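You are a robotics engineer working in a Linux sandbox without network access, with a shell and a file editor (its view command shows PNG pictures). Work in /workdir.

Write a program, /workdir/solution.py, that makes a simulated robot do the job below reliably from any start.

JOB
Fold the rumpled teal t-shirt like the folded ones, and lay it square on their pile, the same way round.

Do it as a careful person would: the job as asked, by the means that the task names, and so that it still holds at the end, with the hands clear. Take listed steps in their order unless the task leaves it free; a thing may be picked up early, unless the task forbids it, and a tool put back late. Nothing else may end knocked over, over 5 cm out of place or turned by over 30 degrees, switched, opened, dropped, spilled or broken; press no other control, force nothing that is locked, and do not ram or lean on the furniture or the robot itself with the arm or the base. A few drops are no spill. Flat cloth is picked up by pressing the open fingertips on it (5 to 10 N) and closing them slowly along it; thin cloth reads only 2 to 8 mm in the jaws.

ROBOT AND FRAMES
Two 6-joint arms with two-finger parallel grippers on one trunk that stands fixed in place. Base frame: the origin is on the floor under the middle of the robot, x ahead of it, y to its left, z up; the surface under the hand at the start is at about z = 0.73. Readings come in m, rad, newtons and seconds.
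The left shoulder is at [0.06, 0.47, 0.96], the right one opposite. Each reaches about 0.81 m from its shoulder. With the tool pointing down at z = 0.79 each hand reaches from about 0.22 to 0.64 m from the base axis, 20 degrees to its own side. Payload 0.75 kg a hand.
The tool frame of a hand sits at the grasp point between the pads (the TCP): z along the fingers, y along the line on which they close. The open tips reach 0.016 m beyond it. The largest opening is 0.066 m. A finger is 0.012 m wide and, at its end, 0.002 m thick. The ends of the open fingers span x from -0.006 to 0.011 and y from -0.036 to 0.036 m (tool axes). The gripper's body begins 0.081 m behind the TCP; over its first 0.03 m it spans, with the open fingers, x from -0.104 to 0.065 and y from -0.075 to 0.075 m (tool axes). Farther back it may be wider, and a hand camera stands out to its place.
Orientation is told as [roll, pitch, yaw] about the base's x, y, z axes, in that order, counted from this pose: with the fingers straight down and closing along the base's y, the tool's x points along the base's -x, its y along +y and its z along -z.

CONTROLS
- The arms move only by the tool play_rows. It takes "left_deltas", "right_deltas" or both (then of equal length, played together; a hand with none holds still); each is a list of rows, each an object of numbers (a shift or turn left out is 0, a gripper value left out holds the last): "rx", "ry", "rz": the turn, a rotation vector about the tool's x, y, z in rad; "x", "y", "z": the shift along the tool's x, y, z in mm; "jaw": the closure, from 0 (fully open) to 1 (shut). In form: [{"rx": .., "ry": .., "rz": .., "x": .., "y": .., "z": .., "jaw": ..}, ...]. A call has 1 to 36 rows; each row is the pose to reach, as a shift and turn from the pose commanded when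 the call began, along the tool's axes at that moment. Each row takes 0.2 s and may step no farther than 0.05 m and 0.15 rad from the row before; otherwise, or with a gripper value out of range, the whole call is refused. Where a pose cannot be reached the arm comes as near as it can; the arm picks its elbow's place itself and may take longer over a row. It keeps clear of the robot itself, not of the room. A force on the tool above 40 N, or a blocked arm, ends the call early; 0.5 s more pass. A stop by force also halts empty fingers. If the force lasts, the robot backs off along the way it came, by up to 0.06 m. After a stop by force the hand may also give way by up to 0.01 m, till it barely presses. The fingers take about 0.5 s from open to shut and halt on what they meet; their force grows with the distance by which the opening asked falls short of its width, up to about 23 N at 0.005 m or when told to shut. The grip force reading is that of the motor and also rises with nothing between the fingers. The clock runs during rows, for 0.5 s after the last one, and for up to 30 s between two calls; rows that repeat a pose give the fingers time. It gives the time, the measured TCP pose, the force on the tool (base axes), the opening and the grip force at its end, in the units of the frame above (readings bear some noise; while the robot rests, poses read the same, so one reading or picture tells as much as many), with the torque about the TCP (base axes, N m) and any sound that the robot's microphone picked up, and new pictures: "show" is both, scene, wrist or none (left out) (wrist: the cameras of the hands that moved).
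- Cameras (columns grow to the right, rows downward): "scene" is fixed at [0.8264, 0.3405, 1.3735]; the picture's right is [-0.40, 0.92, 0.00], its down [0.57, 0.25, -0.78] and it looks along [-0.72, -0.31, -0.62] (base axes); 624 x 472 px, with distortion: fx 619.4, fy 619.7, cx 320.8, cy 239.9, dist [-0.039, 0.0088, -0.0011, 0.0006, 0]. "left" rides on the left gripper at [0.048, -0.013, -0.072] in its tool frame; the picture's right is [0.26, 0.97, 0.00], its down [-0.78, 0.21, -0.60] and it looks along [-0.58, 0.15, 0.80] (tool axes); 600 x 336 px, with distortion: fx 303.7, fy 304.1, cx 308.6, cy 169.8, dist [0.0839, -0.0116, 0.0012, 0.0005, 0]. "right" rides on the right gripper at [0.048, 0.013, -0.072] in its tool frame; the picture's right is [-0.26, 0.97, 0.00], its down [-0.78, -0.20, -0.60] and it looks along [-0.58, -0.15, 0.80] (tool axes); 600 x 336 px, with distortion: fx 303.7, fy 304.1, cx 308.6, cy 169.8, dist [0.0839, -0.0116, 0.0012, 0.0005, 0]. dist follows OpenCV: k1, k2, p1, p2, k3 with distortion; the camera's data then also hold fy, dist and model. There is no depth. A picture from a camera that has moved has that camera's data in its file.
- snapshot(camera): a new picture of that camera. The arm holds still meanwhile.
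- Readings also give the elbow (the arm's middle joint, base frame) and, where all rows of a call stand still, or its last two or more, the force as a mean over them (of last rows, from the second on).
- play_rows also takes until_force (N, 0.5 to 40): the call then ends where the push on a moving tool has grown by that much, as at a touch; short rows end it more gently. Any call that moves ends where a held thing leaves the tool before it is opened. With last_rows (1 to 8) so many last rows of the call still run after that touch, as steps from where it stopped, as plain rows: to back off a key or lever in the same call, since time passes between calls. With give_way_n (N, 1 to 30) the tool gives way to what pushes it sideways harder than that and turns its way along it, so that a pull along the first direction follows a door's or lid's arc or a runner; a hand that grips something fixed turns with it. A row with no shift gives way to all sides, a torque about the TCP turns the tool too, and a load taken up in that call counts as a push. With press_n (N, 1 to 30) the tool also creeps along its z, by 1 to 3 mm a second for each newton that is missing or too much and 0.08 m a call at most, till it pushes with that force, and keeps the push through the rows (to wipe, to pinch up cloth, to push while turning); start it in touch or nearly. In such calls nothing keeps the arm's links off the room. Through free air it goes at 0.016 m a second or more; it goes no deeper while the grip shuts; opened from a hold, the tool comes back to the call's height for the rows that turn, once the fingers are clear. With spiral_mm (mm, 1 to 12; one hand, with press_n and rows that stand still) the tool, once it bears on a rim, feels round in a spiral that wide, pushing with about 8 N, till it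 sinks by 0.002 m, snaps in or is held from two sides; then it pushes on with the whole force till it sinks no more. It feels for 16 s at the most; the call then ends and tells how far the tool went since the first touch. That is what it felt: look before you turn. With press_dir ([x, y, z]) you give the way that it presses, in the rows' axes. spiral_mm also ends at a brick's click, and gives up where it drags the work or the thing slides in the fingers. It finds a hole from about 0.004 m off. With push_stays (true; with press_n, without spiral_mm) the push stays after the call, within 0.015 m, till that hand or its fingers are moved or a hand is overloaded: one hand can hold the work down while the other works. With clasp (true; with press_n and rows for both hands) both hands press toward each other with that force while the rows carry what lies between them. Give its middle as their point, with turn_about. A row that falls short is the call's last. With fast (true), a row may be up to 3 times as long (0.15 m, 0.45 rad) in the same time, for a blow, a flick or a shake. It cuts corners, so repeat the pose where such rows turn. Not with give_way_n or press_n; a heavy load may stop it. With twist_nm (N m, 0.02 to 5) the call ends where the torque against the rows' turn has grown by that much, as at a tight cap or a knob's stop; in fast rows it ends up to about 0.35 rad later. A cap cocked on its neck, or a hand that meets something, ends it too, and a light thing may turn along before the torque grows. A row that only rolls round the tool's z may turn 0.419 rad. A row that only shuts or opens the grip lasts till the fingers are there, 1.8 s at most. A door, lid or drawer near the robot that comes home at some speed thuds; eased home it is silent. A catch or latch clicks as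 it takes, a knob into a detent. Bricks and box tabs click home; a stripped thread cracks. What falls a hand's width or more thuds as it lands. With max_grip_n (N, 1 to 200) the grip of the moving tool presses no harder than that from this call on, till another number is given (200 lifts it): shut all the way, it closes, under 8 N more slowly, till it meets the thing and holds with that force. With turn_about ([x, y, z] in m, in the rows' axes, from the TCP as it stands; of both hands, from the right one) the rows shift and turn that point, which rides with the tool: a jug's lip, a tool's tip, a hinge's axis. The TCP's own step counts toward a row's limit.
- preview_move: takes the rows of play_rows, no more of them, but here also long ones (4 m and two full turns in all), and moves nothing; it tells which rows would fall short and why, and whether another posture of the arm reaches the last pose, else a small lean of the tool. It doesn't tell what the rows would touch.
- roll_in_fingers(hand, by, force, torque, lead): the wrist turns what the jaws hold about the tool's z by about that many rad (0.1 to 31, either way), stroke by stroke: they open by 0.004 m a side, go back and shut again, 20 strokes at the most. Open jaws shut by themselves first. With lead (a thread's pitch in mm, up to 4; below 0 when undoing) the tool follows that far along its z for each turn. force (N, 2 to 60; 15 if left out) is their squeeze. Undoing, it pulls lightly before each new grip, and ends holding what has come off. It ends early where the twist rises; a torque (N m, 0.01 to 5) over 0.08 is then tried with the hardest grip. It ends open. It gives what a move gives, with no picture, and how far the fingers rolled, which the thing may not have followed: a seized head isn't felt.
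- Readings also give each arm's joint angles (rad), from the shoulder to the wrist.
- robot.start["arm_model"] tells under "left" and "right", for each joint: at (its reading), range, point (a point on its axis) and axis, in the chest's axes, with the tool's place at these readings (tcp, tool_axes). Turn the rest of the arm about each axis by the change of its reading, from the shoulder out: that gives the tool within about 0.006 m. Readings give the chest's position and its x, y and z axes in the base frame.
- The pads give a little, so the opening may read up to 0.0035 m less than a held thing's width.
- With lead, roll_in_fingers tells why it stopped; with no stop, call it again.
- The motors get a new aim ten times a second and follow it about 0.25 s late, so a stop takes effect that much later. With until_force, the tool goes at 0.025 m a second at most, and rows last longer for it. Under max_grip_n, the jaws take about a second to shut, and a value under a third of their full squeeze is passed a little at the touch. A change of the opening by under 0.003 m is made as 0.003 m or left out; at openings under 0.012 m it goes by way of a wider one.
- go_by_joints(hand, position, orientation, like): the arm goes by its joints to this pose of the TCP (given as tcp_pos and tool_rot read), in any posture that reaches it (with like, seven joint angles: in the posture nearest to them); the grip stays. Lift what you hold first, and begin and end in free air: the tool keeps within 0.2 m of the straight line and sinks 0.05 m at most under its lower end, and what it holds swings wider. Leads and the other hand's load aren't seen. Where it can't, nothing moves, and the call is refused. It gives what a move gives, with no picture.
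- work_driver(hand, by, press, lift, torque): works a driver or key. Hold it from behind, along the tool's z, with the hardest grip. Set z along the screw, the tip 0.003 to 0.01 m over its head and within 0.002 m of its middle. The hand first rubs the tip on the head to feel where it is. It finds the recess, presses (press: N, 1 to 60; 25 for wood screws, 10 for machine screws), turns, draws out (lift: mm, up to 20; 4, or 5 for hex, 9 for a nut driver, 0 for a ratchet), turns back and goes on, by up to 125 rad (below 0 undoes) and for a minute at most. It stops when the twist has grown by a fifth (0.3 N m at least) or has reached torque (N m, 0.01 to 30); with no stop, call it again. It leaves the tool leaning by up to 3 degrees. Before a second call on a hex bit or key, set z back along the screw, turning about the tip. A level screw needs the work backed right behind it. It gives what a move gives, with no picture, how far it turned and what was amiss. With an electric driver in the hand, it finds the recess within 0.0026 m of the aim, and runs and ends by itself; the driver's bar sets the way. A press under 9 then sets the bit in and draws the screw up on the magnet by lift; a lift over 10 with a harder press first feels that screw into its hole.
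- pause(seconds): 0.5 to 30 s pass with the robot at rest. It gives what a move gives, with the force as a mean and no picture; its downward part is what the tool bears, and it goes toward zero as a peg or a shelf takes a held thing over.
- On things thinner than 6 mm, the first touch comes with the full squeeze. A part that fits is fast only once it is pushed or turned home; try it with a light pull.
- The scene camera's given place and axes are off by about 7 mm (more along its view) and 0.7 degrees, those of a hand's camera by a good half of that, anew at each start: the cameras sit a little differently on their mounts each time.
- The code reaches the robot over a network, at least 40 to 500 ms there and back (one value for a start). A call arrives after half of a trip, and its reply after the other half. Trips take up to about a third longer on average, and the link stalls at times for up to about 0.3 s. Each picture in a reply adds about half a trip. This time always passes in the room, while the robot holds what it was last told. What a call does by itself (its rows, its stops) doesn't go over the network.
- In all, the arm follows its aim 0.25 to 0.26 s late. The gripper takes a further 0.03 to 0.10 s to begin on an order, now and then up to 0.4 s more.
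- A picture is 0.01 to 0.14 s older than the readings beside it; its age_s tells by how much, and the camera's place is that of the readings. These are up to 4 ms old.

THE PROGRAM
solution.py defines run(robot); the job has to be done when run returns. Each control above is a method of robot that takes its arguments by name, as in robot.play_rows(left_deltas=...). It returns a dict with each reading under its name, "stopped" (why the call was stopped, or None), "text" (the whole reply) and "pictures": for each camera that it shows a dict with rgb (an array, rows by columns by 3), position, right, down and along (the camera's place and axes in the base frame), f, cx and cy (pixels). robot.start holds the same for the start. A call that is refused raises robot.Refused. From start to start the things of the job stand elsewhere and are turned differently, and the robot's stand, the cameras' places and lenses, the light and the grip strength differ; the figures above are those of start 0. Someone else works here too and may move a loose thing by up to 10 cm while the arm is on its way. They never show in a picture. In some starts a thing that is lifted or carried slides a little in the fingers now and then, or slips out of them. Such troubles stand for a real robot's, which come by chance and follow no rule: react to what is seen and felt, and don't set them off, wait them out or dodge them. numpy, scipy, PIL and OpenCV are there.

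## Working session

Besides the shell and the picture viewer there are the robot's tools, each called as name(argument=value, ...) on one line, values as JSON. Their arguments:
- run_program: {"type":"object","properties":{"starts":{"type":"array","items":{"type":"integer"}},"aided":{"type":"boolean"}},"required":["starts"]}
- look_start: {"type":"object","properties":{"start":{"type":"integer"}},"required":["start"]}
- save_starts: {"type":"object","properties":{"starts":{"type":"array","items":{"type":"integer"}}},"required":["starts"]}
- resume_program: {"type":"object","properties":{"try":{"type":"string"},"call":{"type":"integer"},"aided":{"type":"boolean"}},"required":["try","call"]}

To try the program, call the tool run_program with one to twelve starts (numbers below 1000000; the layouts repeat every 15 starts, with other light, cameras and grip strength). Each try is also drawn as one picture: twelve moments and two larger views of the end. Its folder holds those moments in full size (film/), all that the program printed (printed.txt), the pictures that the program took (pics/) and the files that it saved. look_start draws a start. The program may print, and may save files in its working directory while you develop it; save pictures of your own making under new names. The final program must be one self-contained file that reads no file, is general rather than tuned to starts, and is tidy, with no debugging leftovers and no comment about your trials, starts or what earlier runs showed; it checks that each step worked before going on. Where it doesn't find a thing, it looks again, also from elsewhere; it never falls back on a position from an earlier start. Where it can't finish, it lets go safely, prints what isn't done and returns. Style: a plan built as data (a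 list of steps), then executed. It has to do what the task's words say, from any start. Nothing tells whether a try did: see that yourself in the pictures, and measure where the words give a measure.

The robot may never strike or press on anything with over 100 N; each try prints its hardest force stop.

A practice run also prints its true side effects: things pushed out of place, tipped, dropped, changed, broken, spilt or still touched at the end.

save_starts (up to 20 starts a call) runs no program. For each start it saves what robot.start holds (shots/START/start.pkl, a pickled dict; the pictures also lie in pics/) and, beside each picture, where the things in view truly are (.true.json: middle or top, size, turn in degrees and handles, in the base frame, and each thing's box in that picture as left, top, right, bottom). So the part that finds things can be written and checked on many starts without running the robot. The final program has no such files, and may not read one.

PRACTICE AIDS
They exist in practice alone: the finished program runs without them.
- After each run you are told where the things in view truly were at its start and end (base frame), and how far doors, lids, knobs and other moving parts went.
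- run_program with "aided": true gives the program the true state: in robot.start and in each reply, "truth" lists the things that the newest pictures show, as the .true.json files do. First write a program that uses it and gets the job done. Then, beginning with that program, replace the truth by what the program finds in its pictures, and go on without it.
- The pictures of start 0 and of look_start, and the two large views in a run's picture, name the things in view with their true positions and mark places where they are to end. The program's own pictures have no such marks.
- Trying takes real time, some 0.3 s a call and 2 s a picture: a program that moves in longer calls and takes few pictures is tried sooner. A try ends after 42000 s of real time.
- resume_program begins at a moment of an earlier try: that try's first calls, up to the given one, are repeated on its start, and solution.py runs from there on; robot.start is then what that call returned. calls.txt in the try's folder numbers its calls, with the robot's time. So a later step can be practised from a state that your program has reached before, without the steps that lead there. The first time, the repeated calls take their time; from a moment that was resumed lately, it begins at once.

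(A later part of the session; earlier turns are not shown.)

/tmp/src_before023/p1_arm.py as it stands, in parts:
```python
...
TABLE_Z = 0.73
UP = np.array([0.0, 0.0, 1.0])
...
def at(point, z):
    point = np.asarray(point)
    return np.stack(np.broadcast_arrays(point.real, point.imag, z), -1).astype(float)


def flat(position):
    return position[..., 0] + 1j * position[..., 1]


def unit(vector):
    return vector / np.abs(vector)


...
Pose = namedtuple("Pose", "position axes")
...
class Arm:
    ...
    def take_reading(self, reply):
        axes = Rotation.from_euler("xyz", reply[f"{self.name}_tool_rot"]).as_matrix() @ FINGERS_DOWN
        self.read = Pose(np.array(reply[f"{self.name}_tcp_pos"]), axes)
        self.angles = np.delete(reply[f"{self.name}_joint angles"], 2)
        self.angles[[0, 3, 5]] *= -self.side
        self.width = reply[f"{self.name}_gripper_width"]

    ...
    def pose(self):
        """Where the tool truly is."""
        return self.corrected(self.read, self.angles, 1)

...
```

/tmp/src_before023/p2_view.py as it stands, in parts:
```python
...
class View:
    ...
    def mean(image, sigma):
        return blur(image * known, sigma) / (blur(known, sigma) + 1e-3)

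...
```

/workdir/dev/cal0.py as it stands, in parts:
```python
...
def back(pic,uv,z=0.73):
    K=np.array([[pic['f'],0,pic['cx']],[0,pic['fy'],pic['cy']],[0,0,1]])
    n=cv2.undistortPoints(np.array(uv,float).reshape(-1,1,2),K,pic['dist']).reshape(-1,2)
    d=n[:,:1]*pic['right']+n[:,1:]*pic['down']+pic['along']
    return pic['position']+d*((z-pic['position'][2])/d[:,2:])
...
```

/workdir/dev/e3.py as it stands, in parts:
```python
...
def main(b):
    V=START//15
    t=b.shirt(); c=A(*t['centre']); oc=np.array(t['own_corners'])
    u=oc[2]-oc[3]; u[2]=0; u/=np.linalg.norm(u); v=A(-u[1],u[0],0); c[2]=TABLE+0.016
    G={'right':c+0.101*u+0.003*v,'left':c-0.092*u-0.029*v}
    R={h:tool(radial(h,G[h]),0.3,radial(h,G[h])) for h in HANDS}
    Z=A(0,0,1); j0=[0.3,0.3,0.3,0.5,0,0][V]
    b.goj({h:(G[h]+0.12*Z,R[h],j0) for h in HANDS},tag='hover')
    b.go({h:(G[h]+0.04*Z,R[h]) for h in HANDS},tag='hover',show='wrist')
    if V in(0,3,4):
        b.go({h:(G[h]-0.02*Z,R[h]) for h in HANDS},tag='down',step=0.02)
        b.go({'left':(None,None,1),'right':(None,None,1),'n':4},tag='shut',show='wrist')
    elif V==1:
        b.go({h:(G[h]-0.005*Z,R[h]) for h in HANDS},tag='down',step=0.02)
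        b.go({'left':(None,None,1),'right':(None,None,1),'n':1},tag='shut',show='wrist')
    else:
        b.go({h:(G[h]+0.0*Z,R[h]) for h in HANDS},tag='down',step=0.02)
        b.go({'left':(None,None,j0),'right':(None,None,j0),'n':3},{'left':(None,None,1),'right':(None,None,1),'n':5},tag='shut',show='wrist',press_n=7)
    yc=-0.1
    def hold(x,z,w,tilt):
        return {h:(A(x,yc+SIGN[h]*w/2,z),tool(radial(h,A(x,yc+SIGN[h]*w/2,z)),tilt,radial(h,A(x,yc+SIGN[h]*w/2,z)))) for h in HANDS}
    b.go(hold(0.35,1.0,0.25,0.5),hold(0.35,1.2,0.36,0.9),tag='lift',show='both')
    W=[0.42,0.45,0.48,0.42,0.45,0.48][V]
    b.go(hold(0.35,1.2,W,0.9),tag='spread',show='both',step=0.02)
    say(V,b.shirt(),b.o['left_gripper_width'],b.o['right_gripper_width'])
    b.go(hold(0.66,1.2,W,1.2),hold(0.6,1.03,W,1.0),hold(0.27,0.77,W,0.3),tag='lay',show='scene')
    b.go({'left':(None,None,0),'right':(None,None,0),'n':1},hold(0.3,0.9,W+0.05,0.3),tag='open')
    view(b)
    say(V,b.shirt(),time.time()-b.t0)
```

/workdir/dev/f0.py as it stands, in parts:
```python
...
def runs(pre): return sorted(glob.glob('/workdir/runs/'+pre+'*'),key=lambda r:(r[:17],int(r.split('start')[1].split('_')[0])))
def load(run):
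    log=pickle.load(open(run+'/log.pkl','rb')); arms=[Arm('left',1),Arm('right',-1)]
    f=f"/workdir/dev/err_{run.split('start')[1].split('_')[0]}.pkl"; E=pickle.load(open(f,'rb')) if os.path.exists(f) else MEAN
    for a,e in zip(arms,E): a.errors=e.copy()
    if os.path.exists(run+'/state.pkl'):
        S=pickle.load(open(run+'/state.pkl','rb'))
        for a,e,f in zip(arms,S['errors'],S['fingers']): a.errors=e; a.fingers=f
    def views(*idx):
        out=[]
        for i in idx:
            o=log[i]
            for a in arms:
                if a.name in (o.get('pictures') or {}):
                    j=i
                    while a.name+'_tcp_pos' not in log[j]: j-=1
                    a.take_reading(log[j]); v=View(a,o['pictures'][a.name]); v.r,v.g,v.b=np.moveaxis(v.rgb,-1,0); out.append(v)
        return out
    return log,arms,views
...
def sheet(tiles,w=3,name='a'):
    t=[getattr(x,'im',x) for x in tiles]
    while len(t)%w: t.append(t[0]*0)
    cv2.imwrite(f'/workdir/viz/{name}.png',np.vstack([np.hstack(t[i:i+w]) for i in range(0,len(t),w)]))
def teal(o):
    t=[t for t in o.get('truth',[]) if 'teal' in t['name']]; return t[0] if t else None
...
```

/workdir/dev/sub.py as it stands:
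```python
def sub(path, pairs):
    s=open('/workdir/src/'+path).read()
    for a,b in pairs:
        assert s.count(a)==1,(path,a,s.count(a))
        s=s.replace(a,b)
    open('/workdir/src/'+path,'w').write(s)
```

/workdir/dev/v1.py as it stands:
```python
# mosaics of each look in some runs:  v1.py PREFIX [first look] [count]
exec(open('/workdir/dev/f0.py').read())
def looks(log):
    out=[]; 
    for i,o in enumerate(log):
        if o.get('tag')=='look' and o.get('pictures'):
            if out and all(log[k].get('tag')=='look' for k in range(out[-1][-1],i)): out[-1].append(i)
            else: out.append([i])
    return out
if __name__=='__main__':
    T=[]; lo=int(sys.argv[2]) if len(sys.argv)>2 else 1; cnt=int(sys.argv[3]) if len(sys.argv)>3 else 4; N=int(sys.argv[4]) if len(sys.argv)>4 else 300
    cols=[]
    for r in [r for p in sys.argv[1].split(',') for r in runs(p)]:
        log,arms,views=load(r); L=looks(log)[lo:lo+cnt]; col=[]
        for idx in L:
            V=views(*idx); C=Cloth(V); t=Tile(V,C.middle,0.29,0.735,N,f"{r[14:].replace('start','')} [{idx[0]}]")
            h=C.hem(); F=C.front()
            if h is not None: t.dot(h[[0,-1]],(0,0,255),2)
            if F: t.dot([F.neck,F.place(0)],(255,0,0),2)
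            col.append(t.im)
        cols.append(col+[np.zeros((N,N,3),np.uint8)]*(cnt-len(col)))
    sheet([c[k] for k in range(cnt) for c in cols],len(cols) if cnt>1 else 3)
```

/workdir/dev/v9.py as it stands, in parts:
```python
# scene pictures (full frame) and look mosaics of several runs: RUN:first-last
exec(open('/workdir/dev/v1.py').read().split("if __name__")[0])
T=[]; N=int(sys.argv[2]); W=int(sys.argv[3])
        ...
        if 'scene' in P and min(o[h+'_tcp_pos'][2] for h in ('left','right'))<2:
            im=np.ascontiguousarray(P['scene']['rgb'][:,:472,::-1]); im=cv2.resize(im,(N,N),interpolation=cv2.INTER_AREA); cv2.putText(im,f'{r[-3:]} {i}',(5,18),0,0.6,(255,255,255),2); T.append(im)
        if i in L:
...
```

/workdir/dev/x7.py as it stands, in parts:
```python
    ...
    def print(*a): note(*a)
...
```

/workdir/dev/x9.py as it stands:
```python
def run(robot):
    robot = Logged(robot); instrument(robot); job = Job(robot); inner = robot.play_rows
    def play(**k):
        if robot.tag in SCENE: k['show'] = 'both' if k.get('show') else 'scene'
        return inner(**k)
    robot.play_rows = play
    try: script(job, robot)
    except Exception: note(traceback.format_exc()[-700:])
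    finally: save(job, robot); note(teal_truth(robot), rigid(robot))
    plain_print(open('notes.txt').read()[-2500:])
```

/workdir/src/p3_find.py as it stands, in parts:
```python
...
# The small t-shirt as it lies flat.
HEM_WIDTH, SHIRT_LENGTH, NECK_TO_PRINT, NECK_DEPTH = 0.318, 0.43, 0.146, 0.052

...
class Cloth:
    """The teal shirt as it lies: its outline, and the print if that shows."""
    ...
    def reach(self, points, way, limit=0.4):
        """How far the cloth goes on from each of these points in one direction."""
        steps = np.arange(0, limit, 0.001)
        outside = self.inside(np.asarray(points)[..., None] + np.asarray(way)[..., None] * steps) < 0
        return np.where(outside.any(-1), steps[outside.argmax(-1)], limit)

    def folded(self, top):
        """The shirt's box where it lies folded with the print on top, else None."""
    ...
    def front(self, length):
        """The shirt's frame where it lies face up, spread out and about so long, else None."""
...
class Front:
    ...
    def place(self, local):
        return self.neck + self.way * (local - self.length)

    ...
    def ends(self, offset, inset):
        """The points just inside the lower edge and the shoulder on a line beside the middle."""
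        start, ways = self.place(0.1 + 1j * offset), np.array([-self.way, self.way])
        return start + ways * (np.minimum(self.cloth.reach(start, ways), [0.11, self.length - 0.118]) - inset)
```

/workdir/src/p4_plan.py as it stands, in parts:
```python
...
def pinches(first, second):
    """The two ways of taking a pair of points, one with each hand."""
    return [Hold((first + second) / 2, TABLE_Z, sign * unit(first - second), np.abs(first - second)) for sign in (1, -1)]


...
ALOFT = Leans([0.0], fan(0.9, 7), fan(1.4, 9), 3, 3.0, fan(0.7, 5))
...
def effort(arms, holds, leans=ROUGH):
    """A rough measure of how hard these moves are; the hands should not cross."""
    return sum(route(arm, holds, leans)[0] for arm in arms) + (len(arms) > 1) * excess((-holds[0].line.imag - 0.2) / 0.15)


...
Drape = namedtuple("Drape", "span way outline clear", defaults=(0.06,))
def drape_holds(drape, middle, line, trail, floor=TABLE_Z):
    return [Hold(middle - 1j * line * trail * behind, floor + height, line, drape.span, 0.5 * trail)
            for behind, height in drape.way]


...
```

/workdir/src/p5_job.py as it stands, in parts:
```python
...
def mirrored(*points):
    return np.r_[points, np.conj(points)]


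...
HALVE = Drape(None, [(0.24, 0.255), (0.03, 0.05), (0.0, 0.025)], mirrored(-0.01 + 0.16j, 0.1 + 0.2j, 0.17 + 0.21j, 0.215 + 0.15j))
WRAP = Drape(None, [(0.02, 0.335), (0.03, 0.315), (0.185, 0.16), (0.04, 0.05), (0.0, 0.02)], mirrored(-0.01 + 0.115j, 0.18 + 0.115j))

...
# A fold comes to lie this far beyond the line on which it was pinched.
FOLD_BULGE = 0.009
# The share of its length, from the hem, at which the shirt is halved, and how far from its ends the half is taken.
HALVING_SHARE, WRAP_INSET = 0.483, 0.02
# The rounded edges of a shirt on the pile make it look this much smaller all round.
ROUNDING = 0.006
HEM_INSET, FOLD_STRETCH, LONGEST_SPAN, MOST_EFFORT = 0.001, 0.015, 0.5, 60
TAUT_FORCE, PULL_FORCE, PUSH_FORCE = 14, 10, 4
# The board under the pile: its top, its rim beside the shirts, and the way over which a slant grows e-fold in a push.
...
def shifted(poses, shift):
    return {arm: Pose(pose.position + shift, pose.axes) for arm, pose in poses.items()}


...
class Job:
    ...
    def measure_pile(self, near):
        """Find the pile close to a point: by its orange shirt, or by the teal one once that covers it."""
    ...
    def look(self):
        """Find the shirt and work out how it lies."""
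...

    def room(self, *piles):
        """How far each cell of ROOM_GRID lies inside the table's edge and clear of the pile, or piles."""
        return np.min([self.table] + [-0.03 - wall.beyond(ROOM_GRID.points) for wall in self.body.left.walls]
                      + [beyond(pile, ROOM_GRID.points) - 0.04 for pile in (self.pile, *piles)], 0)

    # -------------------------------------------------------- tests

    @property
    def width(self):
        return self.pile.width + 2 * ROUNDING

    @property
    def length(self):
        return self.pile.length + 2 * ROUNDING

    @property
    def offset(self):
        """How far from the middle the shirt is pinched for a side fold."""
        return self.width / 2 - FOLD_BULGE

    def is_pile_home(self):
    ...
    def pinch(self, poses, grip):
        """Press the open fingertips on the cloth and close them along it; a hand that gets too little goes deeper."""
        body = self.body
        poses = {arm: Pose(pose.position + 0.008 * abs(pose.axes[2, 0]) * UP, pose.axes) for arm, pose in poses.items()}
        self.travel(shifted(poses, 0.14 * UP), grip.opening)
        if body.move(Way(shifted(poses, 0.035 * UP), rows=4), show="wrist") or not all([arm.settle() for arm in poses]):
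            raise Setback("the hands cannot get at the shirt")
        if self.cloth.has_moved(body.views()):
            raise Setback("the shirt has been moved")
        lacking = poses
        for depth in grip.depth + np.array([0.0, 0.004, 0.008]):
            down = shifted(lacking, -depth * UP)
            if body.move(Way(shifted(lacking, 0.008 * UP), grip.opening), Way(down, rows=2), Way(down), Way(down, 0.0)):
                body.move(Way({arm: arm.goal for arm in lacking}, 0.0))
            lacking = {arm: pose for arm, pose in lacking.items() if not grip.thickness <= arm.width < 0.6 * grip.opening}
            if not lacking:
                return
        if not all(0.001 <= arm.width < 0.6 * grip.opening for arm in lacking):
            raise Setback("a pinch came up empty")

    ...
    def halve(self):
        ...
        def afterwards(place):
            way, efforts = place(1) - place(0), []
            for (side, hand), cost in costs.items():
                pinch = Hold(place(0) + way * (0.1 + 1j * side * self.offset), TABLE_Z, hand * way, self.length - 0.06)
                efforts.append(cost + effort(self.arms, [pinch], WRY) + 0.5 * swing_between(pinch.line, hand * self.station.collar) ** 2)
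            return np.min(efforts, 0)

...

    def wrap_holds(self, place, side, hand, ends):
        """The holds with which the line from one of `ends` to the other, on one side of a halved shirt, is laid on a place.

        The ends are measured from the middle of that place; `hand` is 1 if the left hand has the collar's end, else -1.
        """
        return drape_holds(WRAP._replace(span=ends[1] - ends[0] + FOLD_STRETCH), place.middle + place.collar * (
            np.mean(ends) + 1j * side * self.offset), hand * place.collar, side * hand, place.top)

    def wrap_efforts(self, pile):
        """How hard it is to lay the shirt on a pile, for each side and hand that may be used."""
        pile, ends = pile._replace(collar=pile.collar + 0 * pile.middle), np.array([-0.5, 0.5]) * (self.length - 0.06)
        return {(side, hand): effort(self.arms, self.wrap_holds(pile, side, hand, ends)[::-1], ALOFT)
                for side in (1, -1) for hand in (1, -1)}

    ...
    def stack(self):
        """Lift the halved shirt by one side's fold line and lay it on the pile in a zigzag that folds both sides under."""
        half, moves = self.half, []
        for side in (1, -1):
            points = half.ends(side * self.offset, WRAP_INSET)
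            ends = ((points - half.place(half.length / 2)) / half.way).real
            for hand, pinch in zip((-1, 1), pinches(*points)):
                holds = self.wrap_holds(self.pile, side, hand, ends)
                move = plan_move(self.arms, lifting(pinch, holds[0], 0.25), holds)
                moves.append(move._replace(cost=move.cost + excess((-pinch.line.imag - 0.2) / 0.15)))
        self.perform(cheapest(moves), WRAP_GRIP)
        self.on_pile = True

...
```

View /workdir/viz/a.png

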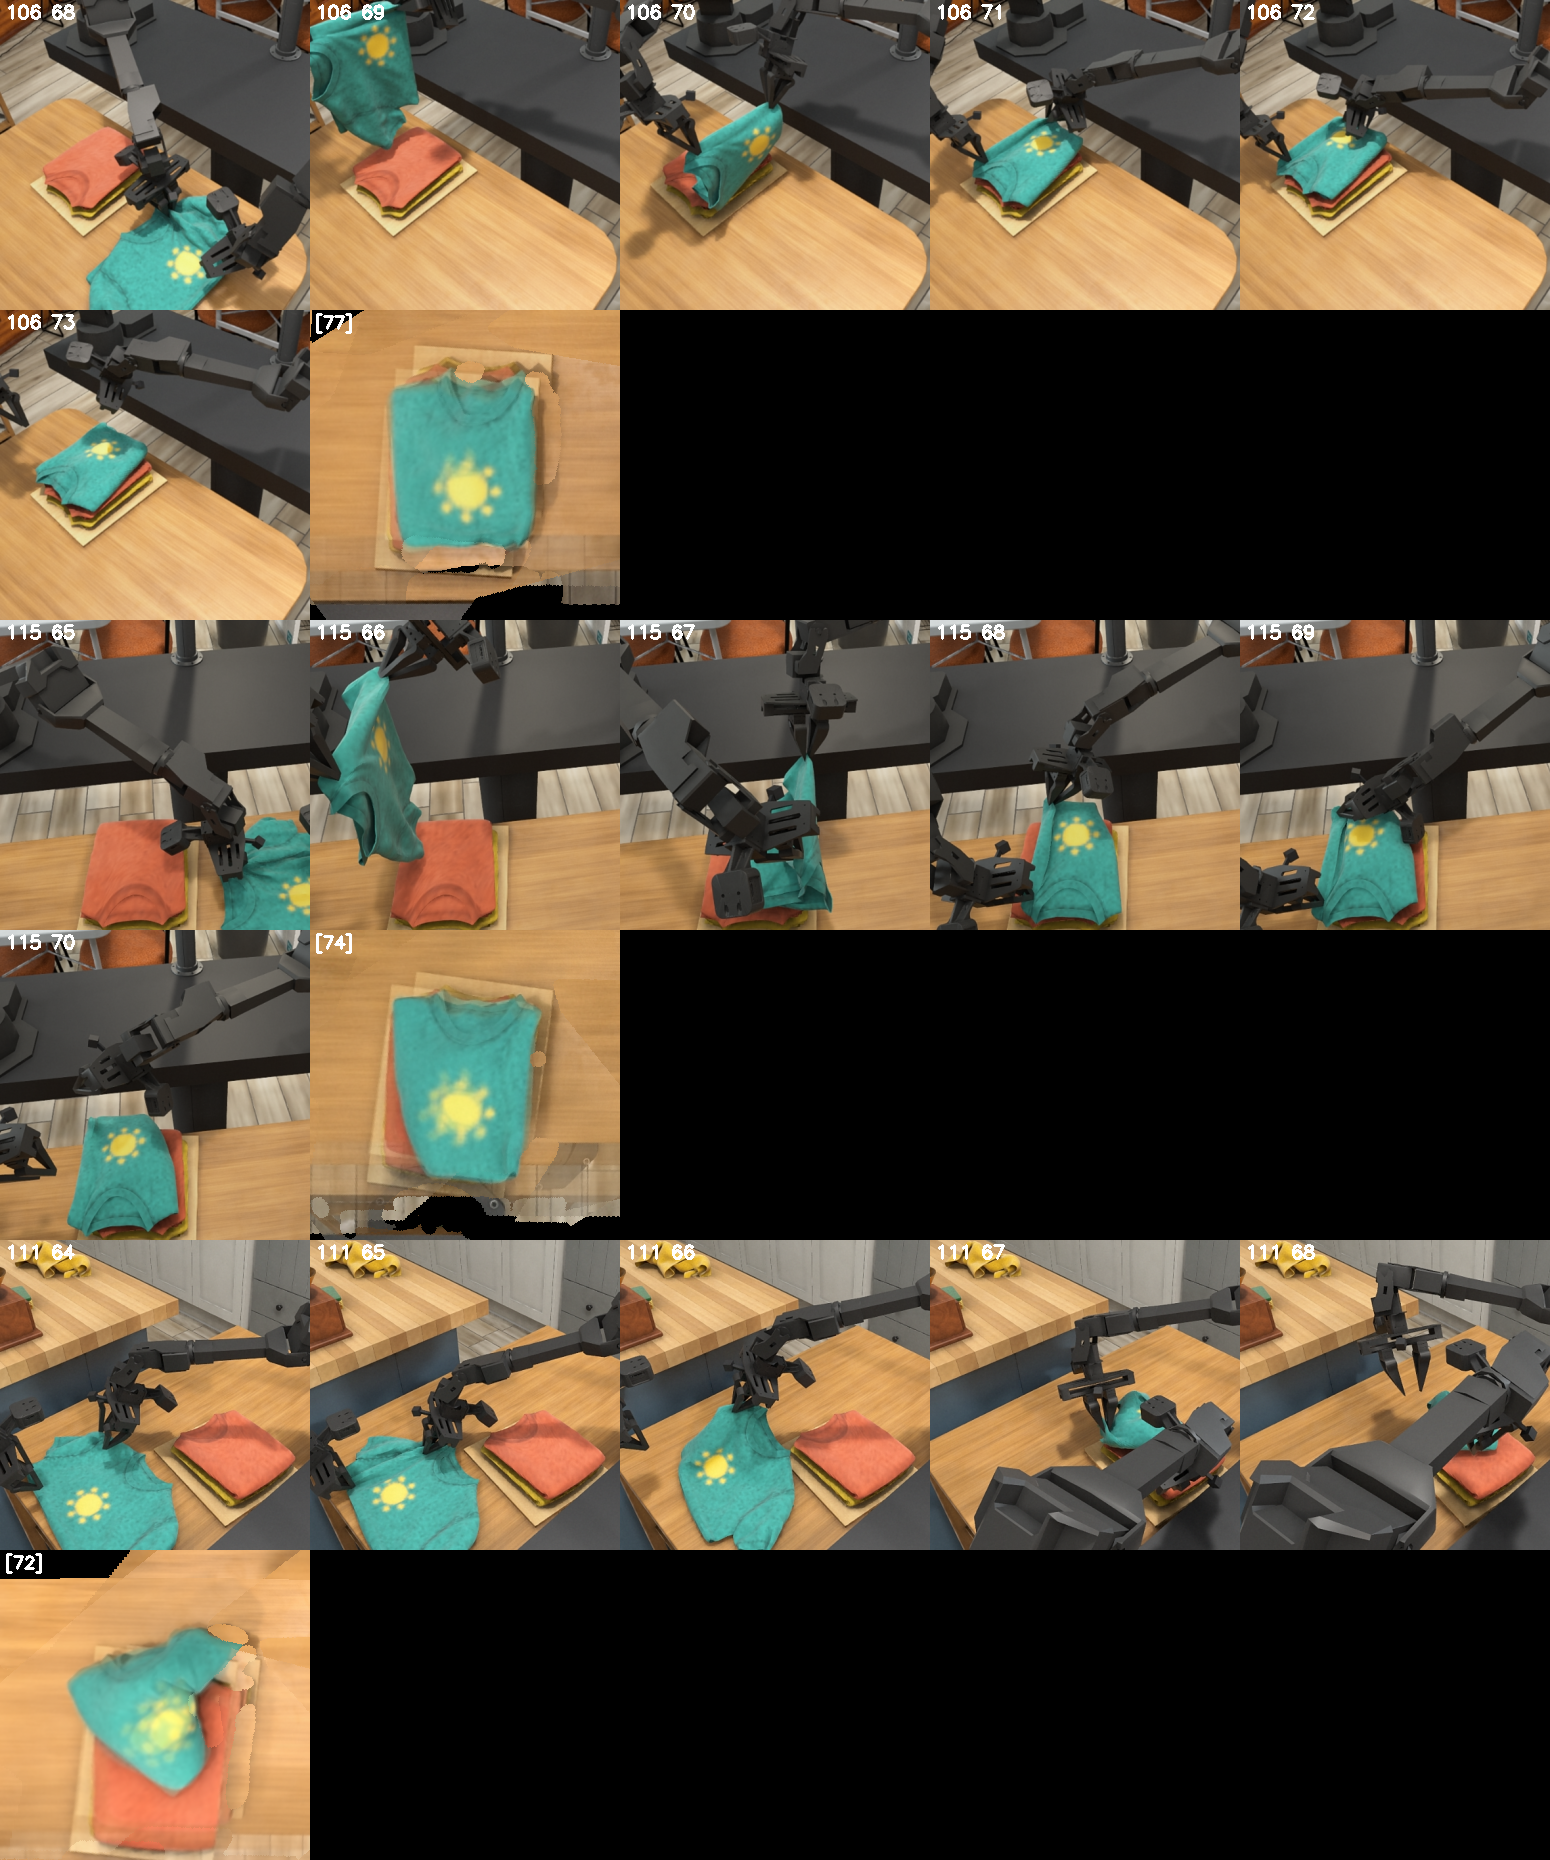

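```bash
cd /workdir; cat > dev/f18.py <<'EOF'
# wraps: what the hands did and where the edges came to lie
exec(open('/workdir/dev/v1.py').read().split("if __name__")[0])
def tips(o,arms):
    out=[]
    for a in arms:
        a.take_reading(o); p=a.pose(); out.append((p.position+0.016*p.axes[:,2],p.axes))
    return out
def goal(o,a): g=o['goal'][a.name]; return g[0]+0.016*g[1][:,2],g[1]
for r in [r for p in sys.argv[1].split(',') for r in runs(p)]:
    log,arms,views=load(r); L=looks(log)
    for prev,nxt in zip(L,L[1:]):
        seg=[i for i in range(prev[-1]+1,nxt[0]) if log[i].get('tag') in ('wrap','stack')]
        if not seg: continue
        closed=[i for i in seg if max(log[i]['left_gripper_width'],log[i]['right_gripper_width'])<0.02]
        if len(closed)<3: continue
        pin=[i for i in closed if max(goal(log[i],a)[0][2] for a in arms)<0.79][0]; end=closed[-1]
        onp=goal(log[end],arms[0])[0][2]>0.785; z=0.806 if onp else 0.754
        V=views(*nxt); C=Cloth(V,z); P=C.folded(z)
        if P is None: print(r[-3:],nxt[-1],'no package'); continue
        V0=views(*prev); C0=Cloth(V0,0.74); H=C0.front(0.225)
        T=tips(log[end],arms); G=[goal(log[end],a) for a in arms]
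        order=sorted((0,1),key=lambda k:((flat(T[k][0])-P.middle)/P.collar).real)
        a,b=(flat(G[k][0]) for k in order); way=unit(b-a); u=1j*way*np.sign(((P.middle-a)/way).imag); sg=(u/way).imag
        loc=lambda p:((p-a)/way).real+1j*((p-a)/u).real
        print(f"{r[-3:]} [{nxt[-1]}] {'pile' if onp else 'tabl'} {'half' if H else 'pack'} crest hand {arms[order[0]].name[0]} {P.width:.3f}x{P.length:.3f} span {abs(b-a):.3f}")
        TP=tips(log[pin],arms)
        for k in order:
            s=f"    {arms[k].name[0]} "
            if H: q=(flat(TP[k][0])-H.place(0))/H.way; g=(flat(goal(log[pin],arms[k])[0])-H.place(0))/H.way; s+=f"pinch {q.real:.3f} {abs(q.imag):.3f} (aim {g.real:.3f} {abs(g.imag):.3f}) z {TP[k][0][2]:.3f} "
            for i in closed[closed.index(pin)+1:]:
                t,ax=tips(log[i],arms)[k]; s+=f"| u {loc(flat(t)).imag:.3f} h {t[2]-(0.78 if onp else 0.73):.3f} ln {np.arctan2((flat(ax[:,2])/u).real,-ax[2,2]):.1f} w{log[i][arms[k].name+'_gripper_width']*1000:.1f} "
            print(s)
        mid=a+u*0.085; lo=C.reach(mid+way*0.08,-way)-0.08
        st=a+way*(np.array([0.025,0.11,0.175])-lo)+u*0.085
        neck=loc(C.neck(P.collar))
        print('    A',0.085-C.reach(st,-u),'B',0.085+C.reach(st,u),'crest %.3f neck %.3f %.3f emb %.3f'%(-lo,neck.real,neck.imag,loc(C.emblem).imag))
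EOF
python dev/f18.py 023
```

```text
105 [55] tabl half crest hand r 0.152x0.217 span 0.183
    r pinch 0.025 0.087 (aim 0.020 0.084) z 0.737 | u -0.001 h 0.166 ln 0.4 w6.7 | u 0.007 h 0.247 ln 0.3 w6.7 | u 0.017 h 0.308 ln 0.4 w6.7 | u 0.179 h 0.164 ln 0.4 w6.7 | u 0.042 h 0.050 ln 0.4 w6.7 | u 0.003 h 0.020 ln 0.3 w6.8 
    l pinch 0.192 0.079 (aim 0.188 0.084) z 0.732 | u 0.021 h 0.166 ln 0.1 w6.5 | u 0.018 h 0.248 ln 0.3 w6.5 | u 0.017 h 0.311 ln 0.4 w6.5 | u 0.178 h 0.153 ln 0.7 w6.5 | u 0.034 h 0.026 ln 0.4 w6.5 | u -0.000 h 0.008 ln 0.3 w6.8 
    A [-0.014 -0.013 -0.015] B [0.116 0.136 0.143] crest -0.013 neck 0.207 0.076 emb 0.064
105 [68] tabl pack crest hand r 0.191x0.221 span 0.193
    r | u -0.048 h 0.165 ln 0.2 w6.3 | u -0.015 h 0.244 ln 0.5 w6.3 | u 0.014 h 0.304 ln 0.4 w6.3 | u 0.174 h 0.154 ln 0.4 w6.3 | u 0.038 h 0.044 ln 0.4 w6.3 | u 0.002 h 0.024 ln 0.4 w6.3 
    l | u 0.011 h 0.167 ln 0.1 w7.6 | u 0.013 h 0.250 ln 0.3 w7.6 | u 0.012 h 0.310 ln 0.4 w7.6 | u 0.174 h 0.156 ln 0.6 w7.4 | u 0.033 h 0.032 ln 0.4 w7.4 | u 0.000 h 0.013 ln 0.3 w7.4 
    A [-0.025 -0.026 -0.028] B [0.169 0.169 0.162] crest -0.010 neck 0.213 0.041 emb 0.047
105 [81] tabl pack crest hand r 0.212x0.208 span 0.197
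    r | u 0.009 h 0.162 ln 0.1 w7.7 | u 0.020 h 0.249 ln 0.4 w7.6 | u 0.031 h 0.309 ln 0.6 w7.6 | u 0.190 h 0.153 ln 0.7 w7.6 | u 0.034 h 0.031 ln 0.3 w7.4 | u 0.001 h 0.015 ln 0.2 w7.2 
    l | u 0.029 h 0.167 ln 0.1 w7.6 | u 0.028 h 0.247 ln 0.3 w7.6 | u 0.028 h 0.310 ln 0.4 w7.4 | u 0.189 h 0.157 ln 0.6 w7.4 | u 0.034 h 0.033 ln 0.5 w7.4 | u 0.003 h 0.017 ln 0.3 w7.4 
    A [-0.028 -0.028 -0.033] B [0.189 0.182 0.174] crest -0.011 neck 0.064 0.192 emb 0.040
106 [77] pile half crest hand l 0.175x0.212 span 0.185
    l pinch 0.025 0.079 (aim 0.022 0.087) z 0.737 | u 0.026 h 0.320 ln -1.0 w4.9 | u 0.188 h 0.157 ln 0.1 w4.7 | u 0.047 h 0.038 ln -0.7 w4.6 | u 0.006 h 0.015 ln -0.7 w4.6 
    r pinch 0.185 0.083 (aim 0.192 0.087) z 0.735 | u 0.018 h 0.323 ln 0.5 w6.4 | u 0.182 h 0.153 ln 0.5 w6.4 | u 0.041 h 0.025 ln 0.5 w6.5 | u 0.009 h 0.007 ln 0.5 w7.2 
    A [-0.018 -0.023 -0.015] B [0.147 0.156 0.16 ] crest -0.015 neck 0.202 0.053 emb 0.063
107 [45] tabl half crest hand l 0.174x0.224 span 0.185
    l pinch 0.025 0.080 (aim 0.020 0.084) z 0.735 | u 0.015 h 0.169 ln -0.1 w6.4 | u 0.020 h 0.251 ln 0.4 w6.2 | u 0.018 h 0.328 ln 0.4 w6.2 | u 0.179 h 0.156 ln 0.4 w6.2 | u 0.042 h 0.049 ln 0.4 w6.2 | u 0.003 h 0.022 ln 0.4 w6.2 
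    r pinch 0.192 0.090 (aim 0.190 0.084) z 0.734 | u -0.023 h 0.166 ln -0.1 w5.8 | u -0.002 h 0.244 ln -0.1 w5.6 | u 0.016 h 0.308 ln -0.1 w5.6 | u 0.182 h 0.159 ln 0.4 w5.6 | u 0.043 h 0.046 ln 0.3 w5.6 | u 0.003 h 0.016 ln 0.2 w5.6 
    A [-0.018 -0.019 -0.017] B [0.16  0.154 0.146] crest -0.014 neck 0.212 0.074 emb 0.064
107 [58] tabl pack crest hand l 0.192x0.224 span 0.187
    l | u -0.014 h 0.166 ln 0.1 w6.4 | u 0.003 h 0.245 ln 0.4 w6.4 | u 0.018 h 0.323 ln 0.6 w6.4 | u 0.180 h 0.156 ln 0.4 w6.4 | u 0.042 h 0.052 ln 0.4 w6.4 | u 0.003 h 0.023 ln 0.4 w6.4 
    r | u -0.018 h 0.165 ln 0.2 w7.0 | u -0.003 h 0.250 ln 0.0 w7.0 | u 0.018 h 0.309 ln 0.0 w7.0 | u 0.186 h 0.148 ln 0.5 w6.8 | u 0.042 h 0.045 ln 0.5 w6.8 | u 0.003 h 0.016 ln 0.3 w6.8 
    A [-0.021 -0.022 -0.023] B [0.174 0.163 0.158] crest -0.019 neck 0.206 0.057 emb 0.053
107 [71] tabl pack crest hand l 0.196x0.227 span 0.191
    l | u 0.059 h 0.166 ln 0.1 w8.0 | u 0.048 h 0.246 ln 0.4 w8.0 | u 0.038 h 0.320 ln 0.4 w7.8 | u 0.200 h 0.158 ln 0.4 w7.8 | u 0.045 h 0.046 ln 0.4 w7.8 | u 0.006 h 0.018 ln 0.4 w7.8 
    r | u 0.015 h 0.168 ln 0.2 w6.8 | u 0.025 h 0.248 ln 0.2 w6.8 | u 0.037 h 0.313 ln 0.0 w6.8 | u 0.203 h 0.149 ln 0.5 w6.8 | u 0.045 h 0.046 ln 0.4 w6.8 | u 0.007 h 0.016 ln 0.3 w6.8 
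    A [-0.017 -0.019 -0.017] B [0.183 0.177 0.176] crest -0.011 neck 0.213 0.048 emb 0.048
111 72 no package
113 [45] tabl half crest hand l 0.196x0.230 span 0.194
    l pinch 0.026 0.081 (aim 0.020 0.084) z 0.733 | u -0.042 h 0.173 ln 0.2 w4.0 | u -0.016 h 0.250 ln 0.3 w4.0 | u 0.013 h 0.329 ln 0.8 w3.6 | u 0.178 h 0.158 ln 0.5 w3.6 | u 0.041 h 0.053 ln 0.5 w3.6 | u -0.001 h 0.022 ln 0.3 w3.6 
    r pinch 0.196 0.078 (aim 0.199 0.084) z 0.734 | u -0.027 h 0.167 ln 0.1 w5.0 | u -0.005 h 0.247 ln 0.3 w5.0 | u 0.013 h 0.308 ln 0.4 w5.0 | u 0.177 h 0.153 ln 0.7 w5.0 | u 0.035 h 0.028 ln 0.4 w5.0 | u 0.000 h 0.010 ln 0.3 w5.0 
    A [-0.021 -0.027 -0.02 ] B [0.179 0.169 0.163] crest -0.017 neck 0.222 0.051 emb 0.055
113 [58] tabl pack crest hand l 0.193x0.223 span 0.195
    l | u 0.004 h 0.168 ln 0.2 w5.4 | u 0.011 h 0.256 ln 0.4 w5.0 | u 0.013 h 0.311 ln 0.4 w5.0 | u 0.177 h 0.156 ln 0.4 w5.0 | u 0.042 h 0.055 ln 0.6 w5.0 | u 0.003 h 0.023 ln 0.6 w5.0 
    r | u 0.013 h 0.165 ln 0.1 w5.4 | u 0.011 h 0.246 ln 0.3 w5.4 | u 0.012 h 0.308 ln 0.4 w5.4 | u 0.172 h 0.154 ln 0.6 w5.4 | u 0.034 h 0.030 ln 0.4 w5.4 | u -0.001 h 0.011 ln 0.3 w5.4 
    A [-0.022 -0.026 -0.029] B [0.189 0.167 0.16 ] crest -0.014 neck 0.207 0.030 emb 0.050
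113 [71] tabl pack crest hand l 0.223x0.205 span 0.201
    l | u -0.041 h 0.166 ln 0.1 w7.2 | u -0.006 h 0.243 ln 0.3 w7.2 | u 0.028 h 0.305 ln 0.4 w6.8 | u 0.191 h 0.152 ln 0.7 w6.8 | u 0.036 h 0.033 ln 0.3 w6.8 | u -0.001 h 0.008 ln 0.3 w7.2 
    r | u -0.010 h 0.167 ln 0.1 w5.8 | u 0.011 h 0.245 ln 0.3 w5.4 | u 0.033 h 0.309 ln 0.4 w5.4 | u 0.194 h 0.155 ln 0.6 w5.4 | u 0.033 h 0.028 ln 0.3 w5.4 | u -0.004 h 0.006 ln 0.3 w5.4 
    A [-0.03  -0.03  -0.032] B [0.177 0.177 0.171] crest -0.015 neck 0.071 0.178 emb 0.033
115 [74] pile half crest hand l 0.169x0.229 span 0.195
    l pinch 0.029 0.082 (aim 0.021 0.086) z 0.735 | u 0.027 h 0.326 ln -1.0 w4.7 | u 0.185 h 0.159 ln -0.1 w3.8 | u 0.049 h 0.042 ln -0.5 w3.8 | u 0.004 h 0.017 ln -0.9 w3.8 
    r pinch 0.196 0.079 (aim 0.201 0.086) z 0.734 | u 0.018 h 0.321 ln 0.5 w4.4 | u 0.181 h 0.151 ln 0.5 w4.4 | u 0.040 h 0.029 ln 0.4 w4.4 | u 0.004 h 0.009 ln 0.5 w4.6 
    A [-0.019 -0.018 -0.016] B [0.11  0.145 0.156] crest -0.023 neck 0.210 0.062 emb 0.063
```

```bash
cd /workdir; cat > dev/f19.py <<'EOF'
# where pinching fingertips end, relative to their goal, radially / tangentially / up
exec(open('/workdir/dev/f0.py').read())
D={}
for r in [r for p in sys.argv[1].split(',') for r in runs(p)]:
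    log,arms,views=load(r)
    for i,o in enumerate(log):
        if 'goal' not in o or i<2: continue
        for a in arms:
            g=o['goal'][a.name]; gt=g[0]+0.016*g[1][:,2]
            if gt[2]<0.737 and o[a.name+'_gripper_width']<0.02 and log[i-1][a.name+'_gripper_width']>0.025 and o['tag']!='draw_pile':
                a.take_reading(o); p=a.pose(); tip=p.position+0.016*p.axes[:,2]; rad=unit(flat(tip-a.shoulder)); m=flat(tip-gt)/rad
                D.setdefault(o['tag'],[]).append([m.real,m.imag*a.side,tip[2]-gt[2],tip[2],abs(flat(tip-a.shoulder)),o[a.name+'_ft_force'][2]/1000,(flat(p.axes[:,2])/rad).real/1000])
for k,v in D.items():
    v=np.array(v)*1000; print(k,len(v),'mean',v.mean(0).round(1),'sd',v.std(0).round(1))
v=np.array(sum([D[k] for k in D if k in ('halve','wrap','stack','fold_side','tuck_side')],[]))*1000
X=np.c_[np.ones(len(v)),v[:,2]-8,(v[:,4]-500)/100,v[:,6]]
for c in (0,1):
    b=np.linalg.lstsq(X,v[:,c],rcond=None)[0]; print(b,(v[:,c]-X@b).std())
EOF
python dev/f19.py 020,023
```

```text
shake_out 44 mean [  2.3  -0.2   2.  734.4 545.7   8.1   0.2] sd [  1.5   1.3   1.4   2.4 104.4   1.8   0.2]
lay_flat 28 mean [  2.3  -0.8   5.2 732.7 564.7  10.5   0.1] sd [ 1.2  1.6  1.5  2.  71.9  2.7  0.1]
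fold_side 38 mean [  5.8  -0.1  10.1 734.6 621.5  12.3   0.3] sd [ 1.4  2.3  1.6  2.3 88.8  3.3  0.2]
tuck_side 12 mean [  5.2  -1.4   9.1 732.  522.5  15.5   0.1] sd [ 1.   1.2  1.1  1.3 74.9  3.8  0.1]
halve 20 mean [  5.3   0.2   9.1 733.9 550.3  13.1   0.1] sd [ 1.6  1.5  1.8  2.  52.3  2.1  0.2]
string_out 28 mean [  1.4   0.2   1.4 733.6 468.1   9.6   0.1] sd [ 2.4  1.9  1.7  2.2 97.7  3.6  0.1]
fetch 2 mean [  2.7   1.    2.4 735.1 488.4   8.8   0.2] sd [  0.5   0.4   1.5   3.2 158.6   2.1   0.2]
wrap 18 mean [  7.2   1.   12.  734.9 542.5  15.8   0.1] sd [ 1.2  2.9  1.2  1.8 39.4  2.1  0.1]
stack 6 mean [  7.4  -0.3  10.8 735.3 552.7  14.4   0.2] sd [ 1.2  2.8  0.9  0.9 95.5  4.4  0.1]
[ 5.115  0.488 -1.015  2.823] 1.1979749667933655
[-0.123  0.32   0.131 -3.42 ] 2.198760077348304
```

```bash
cd /workdir; cat > dev/v10.py <<'EOF'
# crops of scene pictures around the teal shirt: RUN:call+call,...  size  columns
exec(open('/workdir/dev/f0.py').read())
T=[]; N=int(sys.argv[2]); W=int(sys.argv[3]); H=int(sys.argv[4]) if len(sys.argv)>4 else 130
for spec in sys.argv[1].split(','):
    r,ks=spec.split(':'); r=runs(r)[0]; log=pickle.load(open(r+'/log.pkl','rb'))
    for i in map(int,ks.split('+')):
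        im=log[i]['pictures']['scene']['rgb']; f=im.astype(int); m=(f[...,1]>f[...,0]+40)&(f[...,1]>f[...,2]-10)
        ys,xs=np.nonzero(m); cy,cx=(int(np.clip(np.median(v),H,n-H)) for v,n in ((ys,472),(xs,624)))
        im=cv2.resize(np.ascontiguousarray(im[cy-H:cy+H,cx-H:cx+H,::-1]),(N,N),interpolation=cv2.INTER_CUBIC); cv2.putText(im,f'{r[-3:]} {i}',(5,18),0,0.6,(255,255,255),2); T.append(im)
sheet(T,W)
EOF
python dev/v10.py 023_start105:48+49+50+51+52,023_start107:38+39+40+41+42,023_start115:66+67+68+69+70,023_start106:69+70+71+72+73 310 5
```

```text
(no output)
```

View /workdir/viz/a.png

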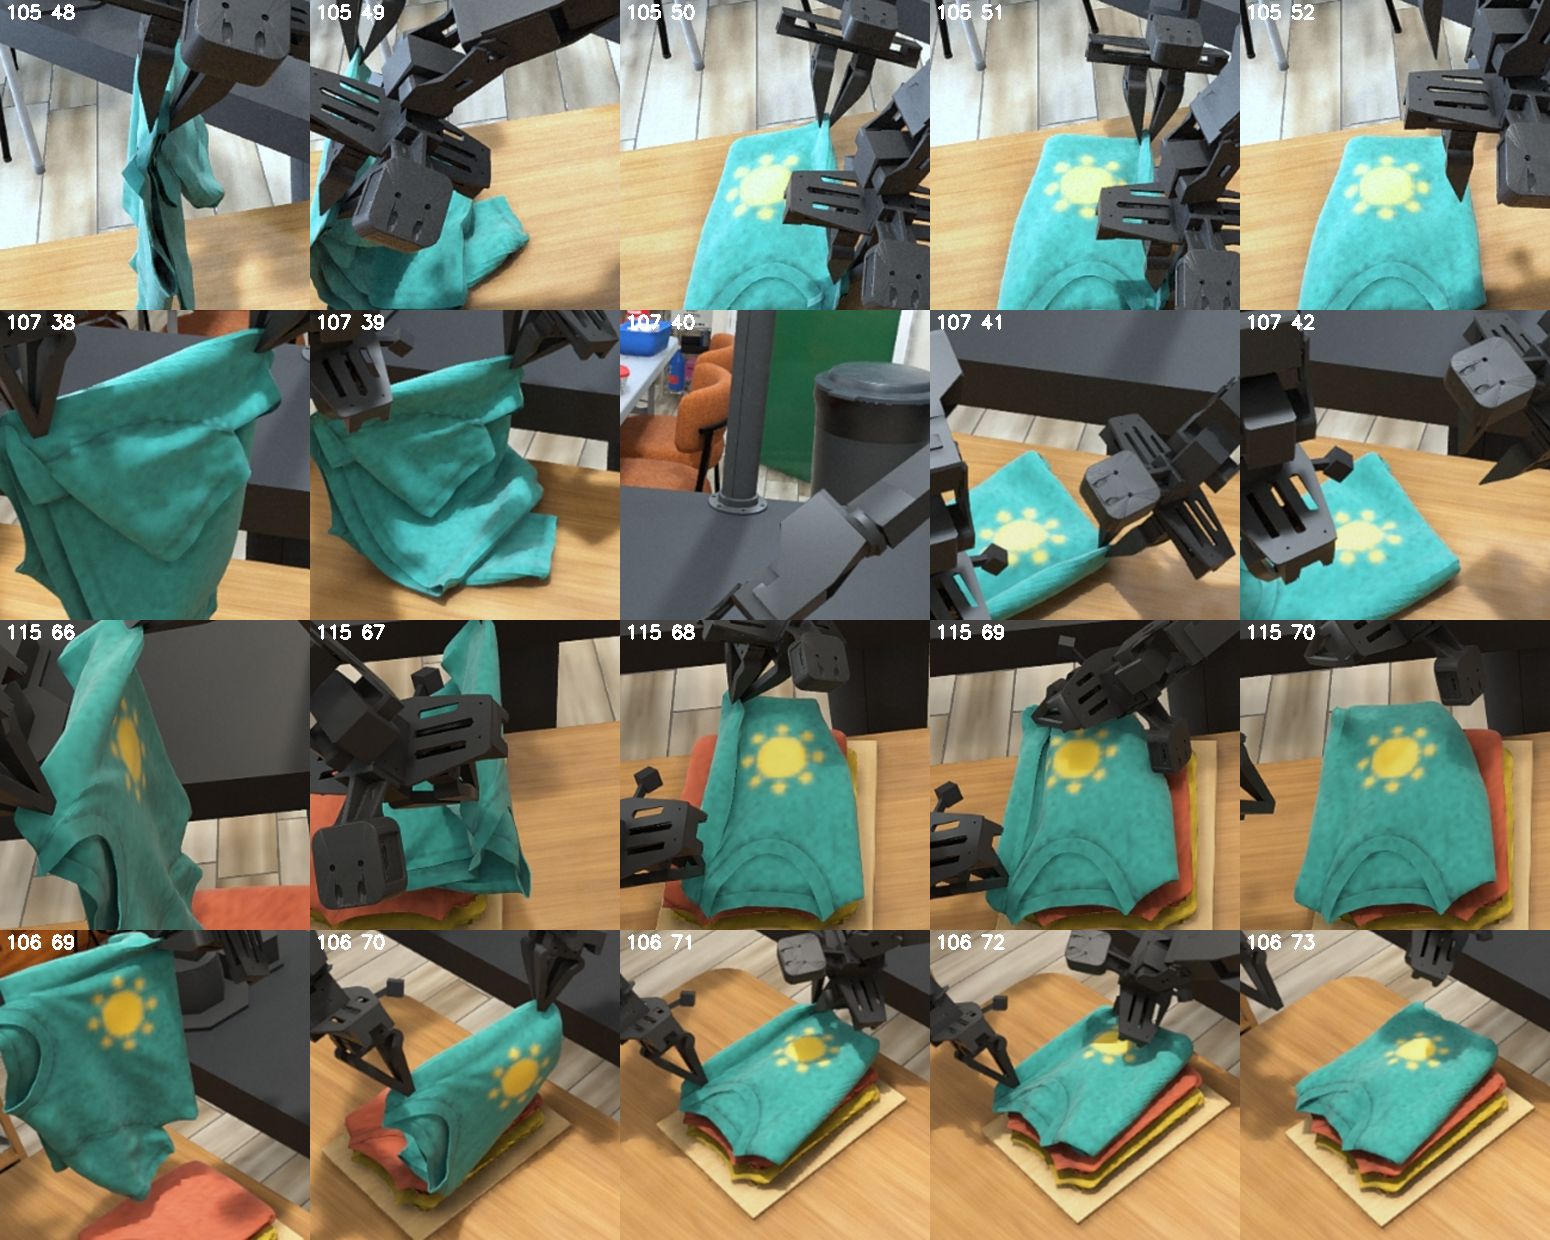

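```bash
cd /workdir; cat > /tmp/e4.py <<'EOF'
exec(open('/workdir/dev/sub.py').read())
sub('p5_job.py',[
("WRAP = Drape(None, [(0.02, 0.335), (0.03, 0.315), (0.185, 0.16), (0.04, 0.05), (0.0, 0.02)], mirrored(-0.01 + 0.115j, 0.18 + 0.115j))",
 "WRAP = Drape(None, [(0.035, 0.345), (0.135, 0.235), (0.155, 0.17), (0.135, 0.135), (0.04, 0.05), (0.0, 0.022)], mirrored(-0.02 + 0.115j, 0.17 + 0.115j))"),
("FOLD_BULGE = 0.009","FOLD_BULGE = 0.018"),
("HALVING_SHARE, WRAP_INSET = 0.483, 0.02","HALVING_SHARE, WRAP_INSET = 0.485, 0.022"),
("HEM_INSET, FOLD_STRETCH, LONGEST_SPAN, MOST_EFFORT = 0.001, 0.015, 0.5, 60","HEM_INSET, FOLD_STRETCH, LONGEST_SPAN, MOST_EFFORT = 0.001, 0.007, 0.5, 60"),
("""            down = shifted(lacking, -depth * UP)
""","""            down = {arm: Pose(pose.position + at(SPLAY * (depth + 0.003) * unit(flat(arm.shoulder - pose.position)), -depth), pose.axes)
                    for arm, pose in lacking.items()}
"""),
("TAUT_FORCE, PULL_FORCE","# A hand that presses down slides away from its shoulder by this share of the way that it is held back.\nSPLAY = 0.6\nTAUT_FORCE, PULL_FORCE"),
('''    @property
    def offset(self):
        """How far from the middle the shirt is pinched for a side fold."""
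        return self.width / 2 - FOLD_BULGE

''',''),
("1j * side * self.offset), TABLE_Z","0.5j * side * self.width), TABLE_Z"),
('''    def wrap_holds(self, place, side, hand, ends):
        """The holds with which the line from one of `ends` to the other, on one side of a halved shirt, is laid on a place.

        The ends are measured from the middle of that place; `hand` is 1 if the left hand has the collar's end, else -1.
        """
        return drape_holds(WRAP._replace(span=ends[1] - ends[0] + FOLD_STRETCH), place.middle + place.collar * (
            np.mean(ends) + 1j * side * self.offset), hand * place.collar, side * hand, place.top)
''','''    def wrap_holds(self, place, side, hand, span):
        """The holds with which a halved shirt, taken by the fold line of one side, is laid on a place.

        `hand` is 1 if the left hand has the collar's end, else -1.
        """
        middle = place.middle + place.collar * (-0.009 + 1j * side * (self.width / 2 - FOLD_BULGE))
        return drape_holds(WRAP._replace(span=span + FOLD_STRETCH), middle, hand * place.collar, side * hand, place.top)
'''),
('''        pile, ends = pile._replace(collar=pile.collar + 0 * pile.middle), np.array([-0.5, 0.5]) * (self.length - 0.06)
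        return {(side, hand): effort(self.arms, self.wrap_holds(pile, side, hand, ends)[::-1], ALOFT)''',
'''        pile = pile._replace(collar=pile.collar + 0 * pile.middle)
        return {(side, hand): effort(self.arms, self.wrap_holds(pile, side, hand, self.length - 0.068)[::-1], ALOFT)'''),
('''            points = half.ends(side * self.offset, WRAP_INSET)
            ends = ((points - half.place(half.length / 2)) / half.way).real
            for hand, pinch in zip((-1, 1), pinches(*points)):
                holds = self.wrap_holds(self.pile, side, hand, ends)
''','''            for hand, pinch in zip((-1, 1), pinches(*half.ends(side * self.width / 2, WRAP_INSET))):
                holds = self.wrap_holds(self.pile, side, hand, pinch.span)
'''),
("TABLE_Z, hand * way, self.length - 0.06)","TABLE_Z, hand * way, self.length - 0.068)"),
])
sub('p3_find.py',[('''        """The points just inside the lower edge and the shoulder on a line beside the middle."""
        start, ways = self.place(0.1 + 1j * offset), np.array([-self.way, self.way])
        return start + ways * (np.minimum(self.cloth.reach(start, ways), [0.11, self.length - 0.118]) - inset)
''','''        """The two points just inside the ends of a halved shirt, on a line beside its middle, that have all layers."""
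        start, ways = self.place(0.1 + 1j * offset), np.array([-self.way, self.way])
        top = min(self.length - SHOULDER_DROP, SHIRT_LENGTH + 0.01 - self.length)
        return start + ways * (np.minimum(self.cloth.reach(start, ways), [0.11, top - 0.1]) - inset)
'''),
("HEM_WIDTH, SHIRT_LENGTH, NECK_TO_PRINT, NECK_DEPTH = 0.318, 0.43, 0.146, 0.052","HEM_WIDTH, SHIRT_LENGTH, NECK_TO_PRINT, NECK_DEPTH, SHOULDER_DROP = 0.318, 0.43, 0.146, 0.052, 0.02")])
EOF
python /tmp/e4.py
cat > dev/y.py <<'EOF'
SCENE = ('stack',)
def script(job, robot):
    mv = job.body.move
    def move(*ways, **k):
        if robot.tag == 'stack' and len(ways) == len(WRAP.way) - 1 and all(w.opening is None for w in ways) and not k and SPLIT[0]:
            return mv(*ways[:2]) or mv(*ways[2:])
        SPLIT[0] = robot.tag == 'stack' and len(ways) > 2 and all(w.opening is None for w in ways)
        return mv(*ways, **k)
    job.body.move = move
    job.pile_moved = True; job.look(); job.measure_pile(0.395-0.152j); job.stack(); job.look()
SPLIT = [False]
EOF
bash dev/mk.sh x7.py x9.py y.py; python dev/g1.py 115 2>&1 | cut -c1-250
python - <<'EOF'
exec(open('/workdir/dev/f0.py').read())
for s,ks in ((105,(42,55,68,81)),(107,(32,45,58,71)),(113,(32,45,58,71)),(106,(77,)),(115,(74,))):
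    log=pickle.load(open(f'/workdir/runs/023_start{s}/log.pkl','rb')); print(s,[ (teal(log[k]) or teal(log[k-1]))['top_z'] for k in ks])
print(teal(log[74]))
EOF
```

```text
115 eff 0.0  0.4 (2s)  1.4 (4s)  23.9 (5s)  station (-0.1+0.28j) (0.39-0.13j) {(1, 1): 141.6, (1, -1): 4.2, (-1, 1): 267.1, (-1, -1): 40.0}  3.9 (1s)  bad 0 t 110
105 [0.758, 0.77, 0.772, 0.758]
107 [0.765, 0.777, 0.772, 0.764]
113 [0.76, 0.772, 0.761, 0.762]
106 [0.817]
115 [0.821]
{'name': 'small teal t-shirt', 'centre': [0.378, -0.172, 0.795], 'corners': [[0.265, -0.241, 0.798], [0.478, -0.267, 0.788], [0.49, -0.081, 0.799], [0.272, -0.124, 0.79]], 'top_z': 0.821, 'own_corners': [[0.473, -0.173, 0.781], [0.438, -0.197, 0.798], [0.392, -0.134, 0.807], [0.422, -0.19, 0.781]], 'lies_open': 0.26, 'neck': [0.492, -0.183, 0.784]}
```

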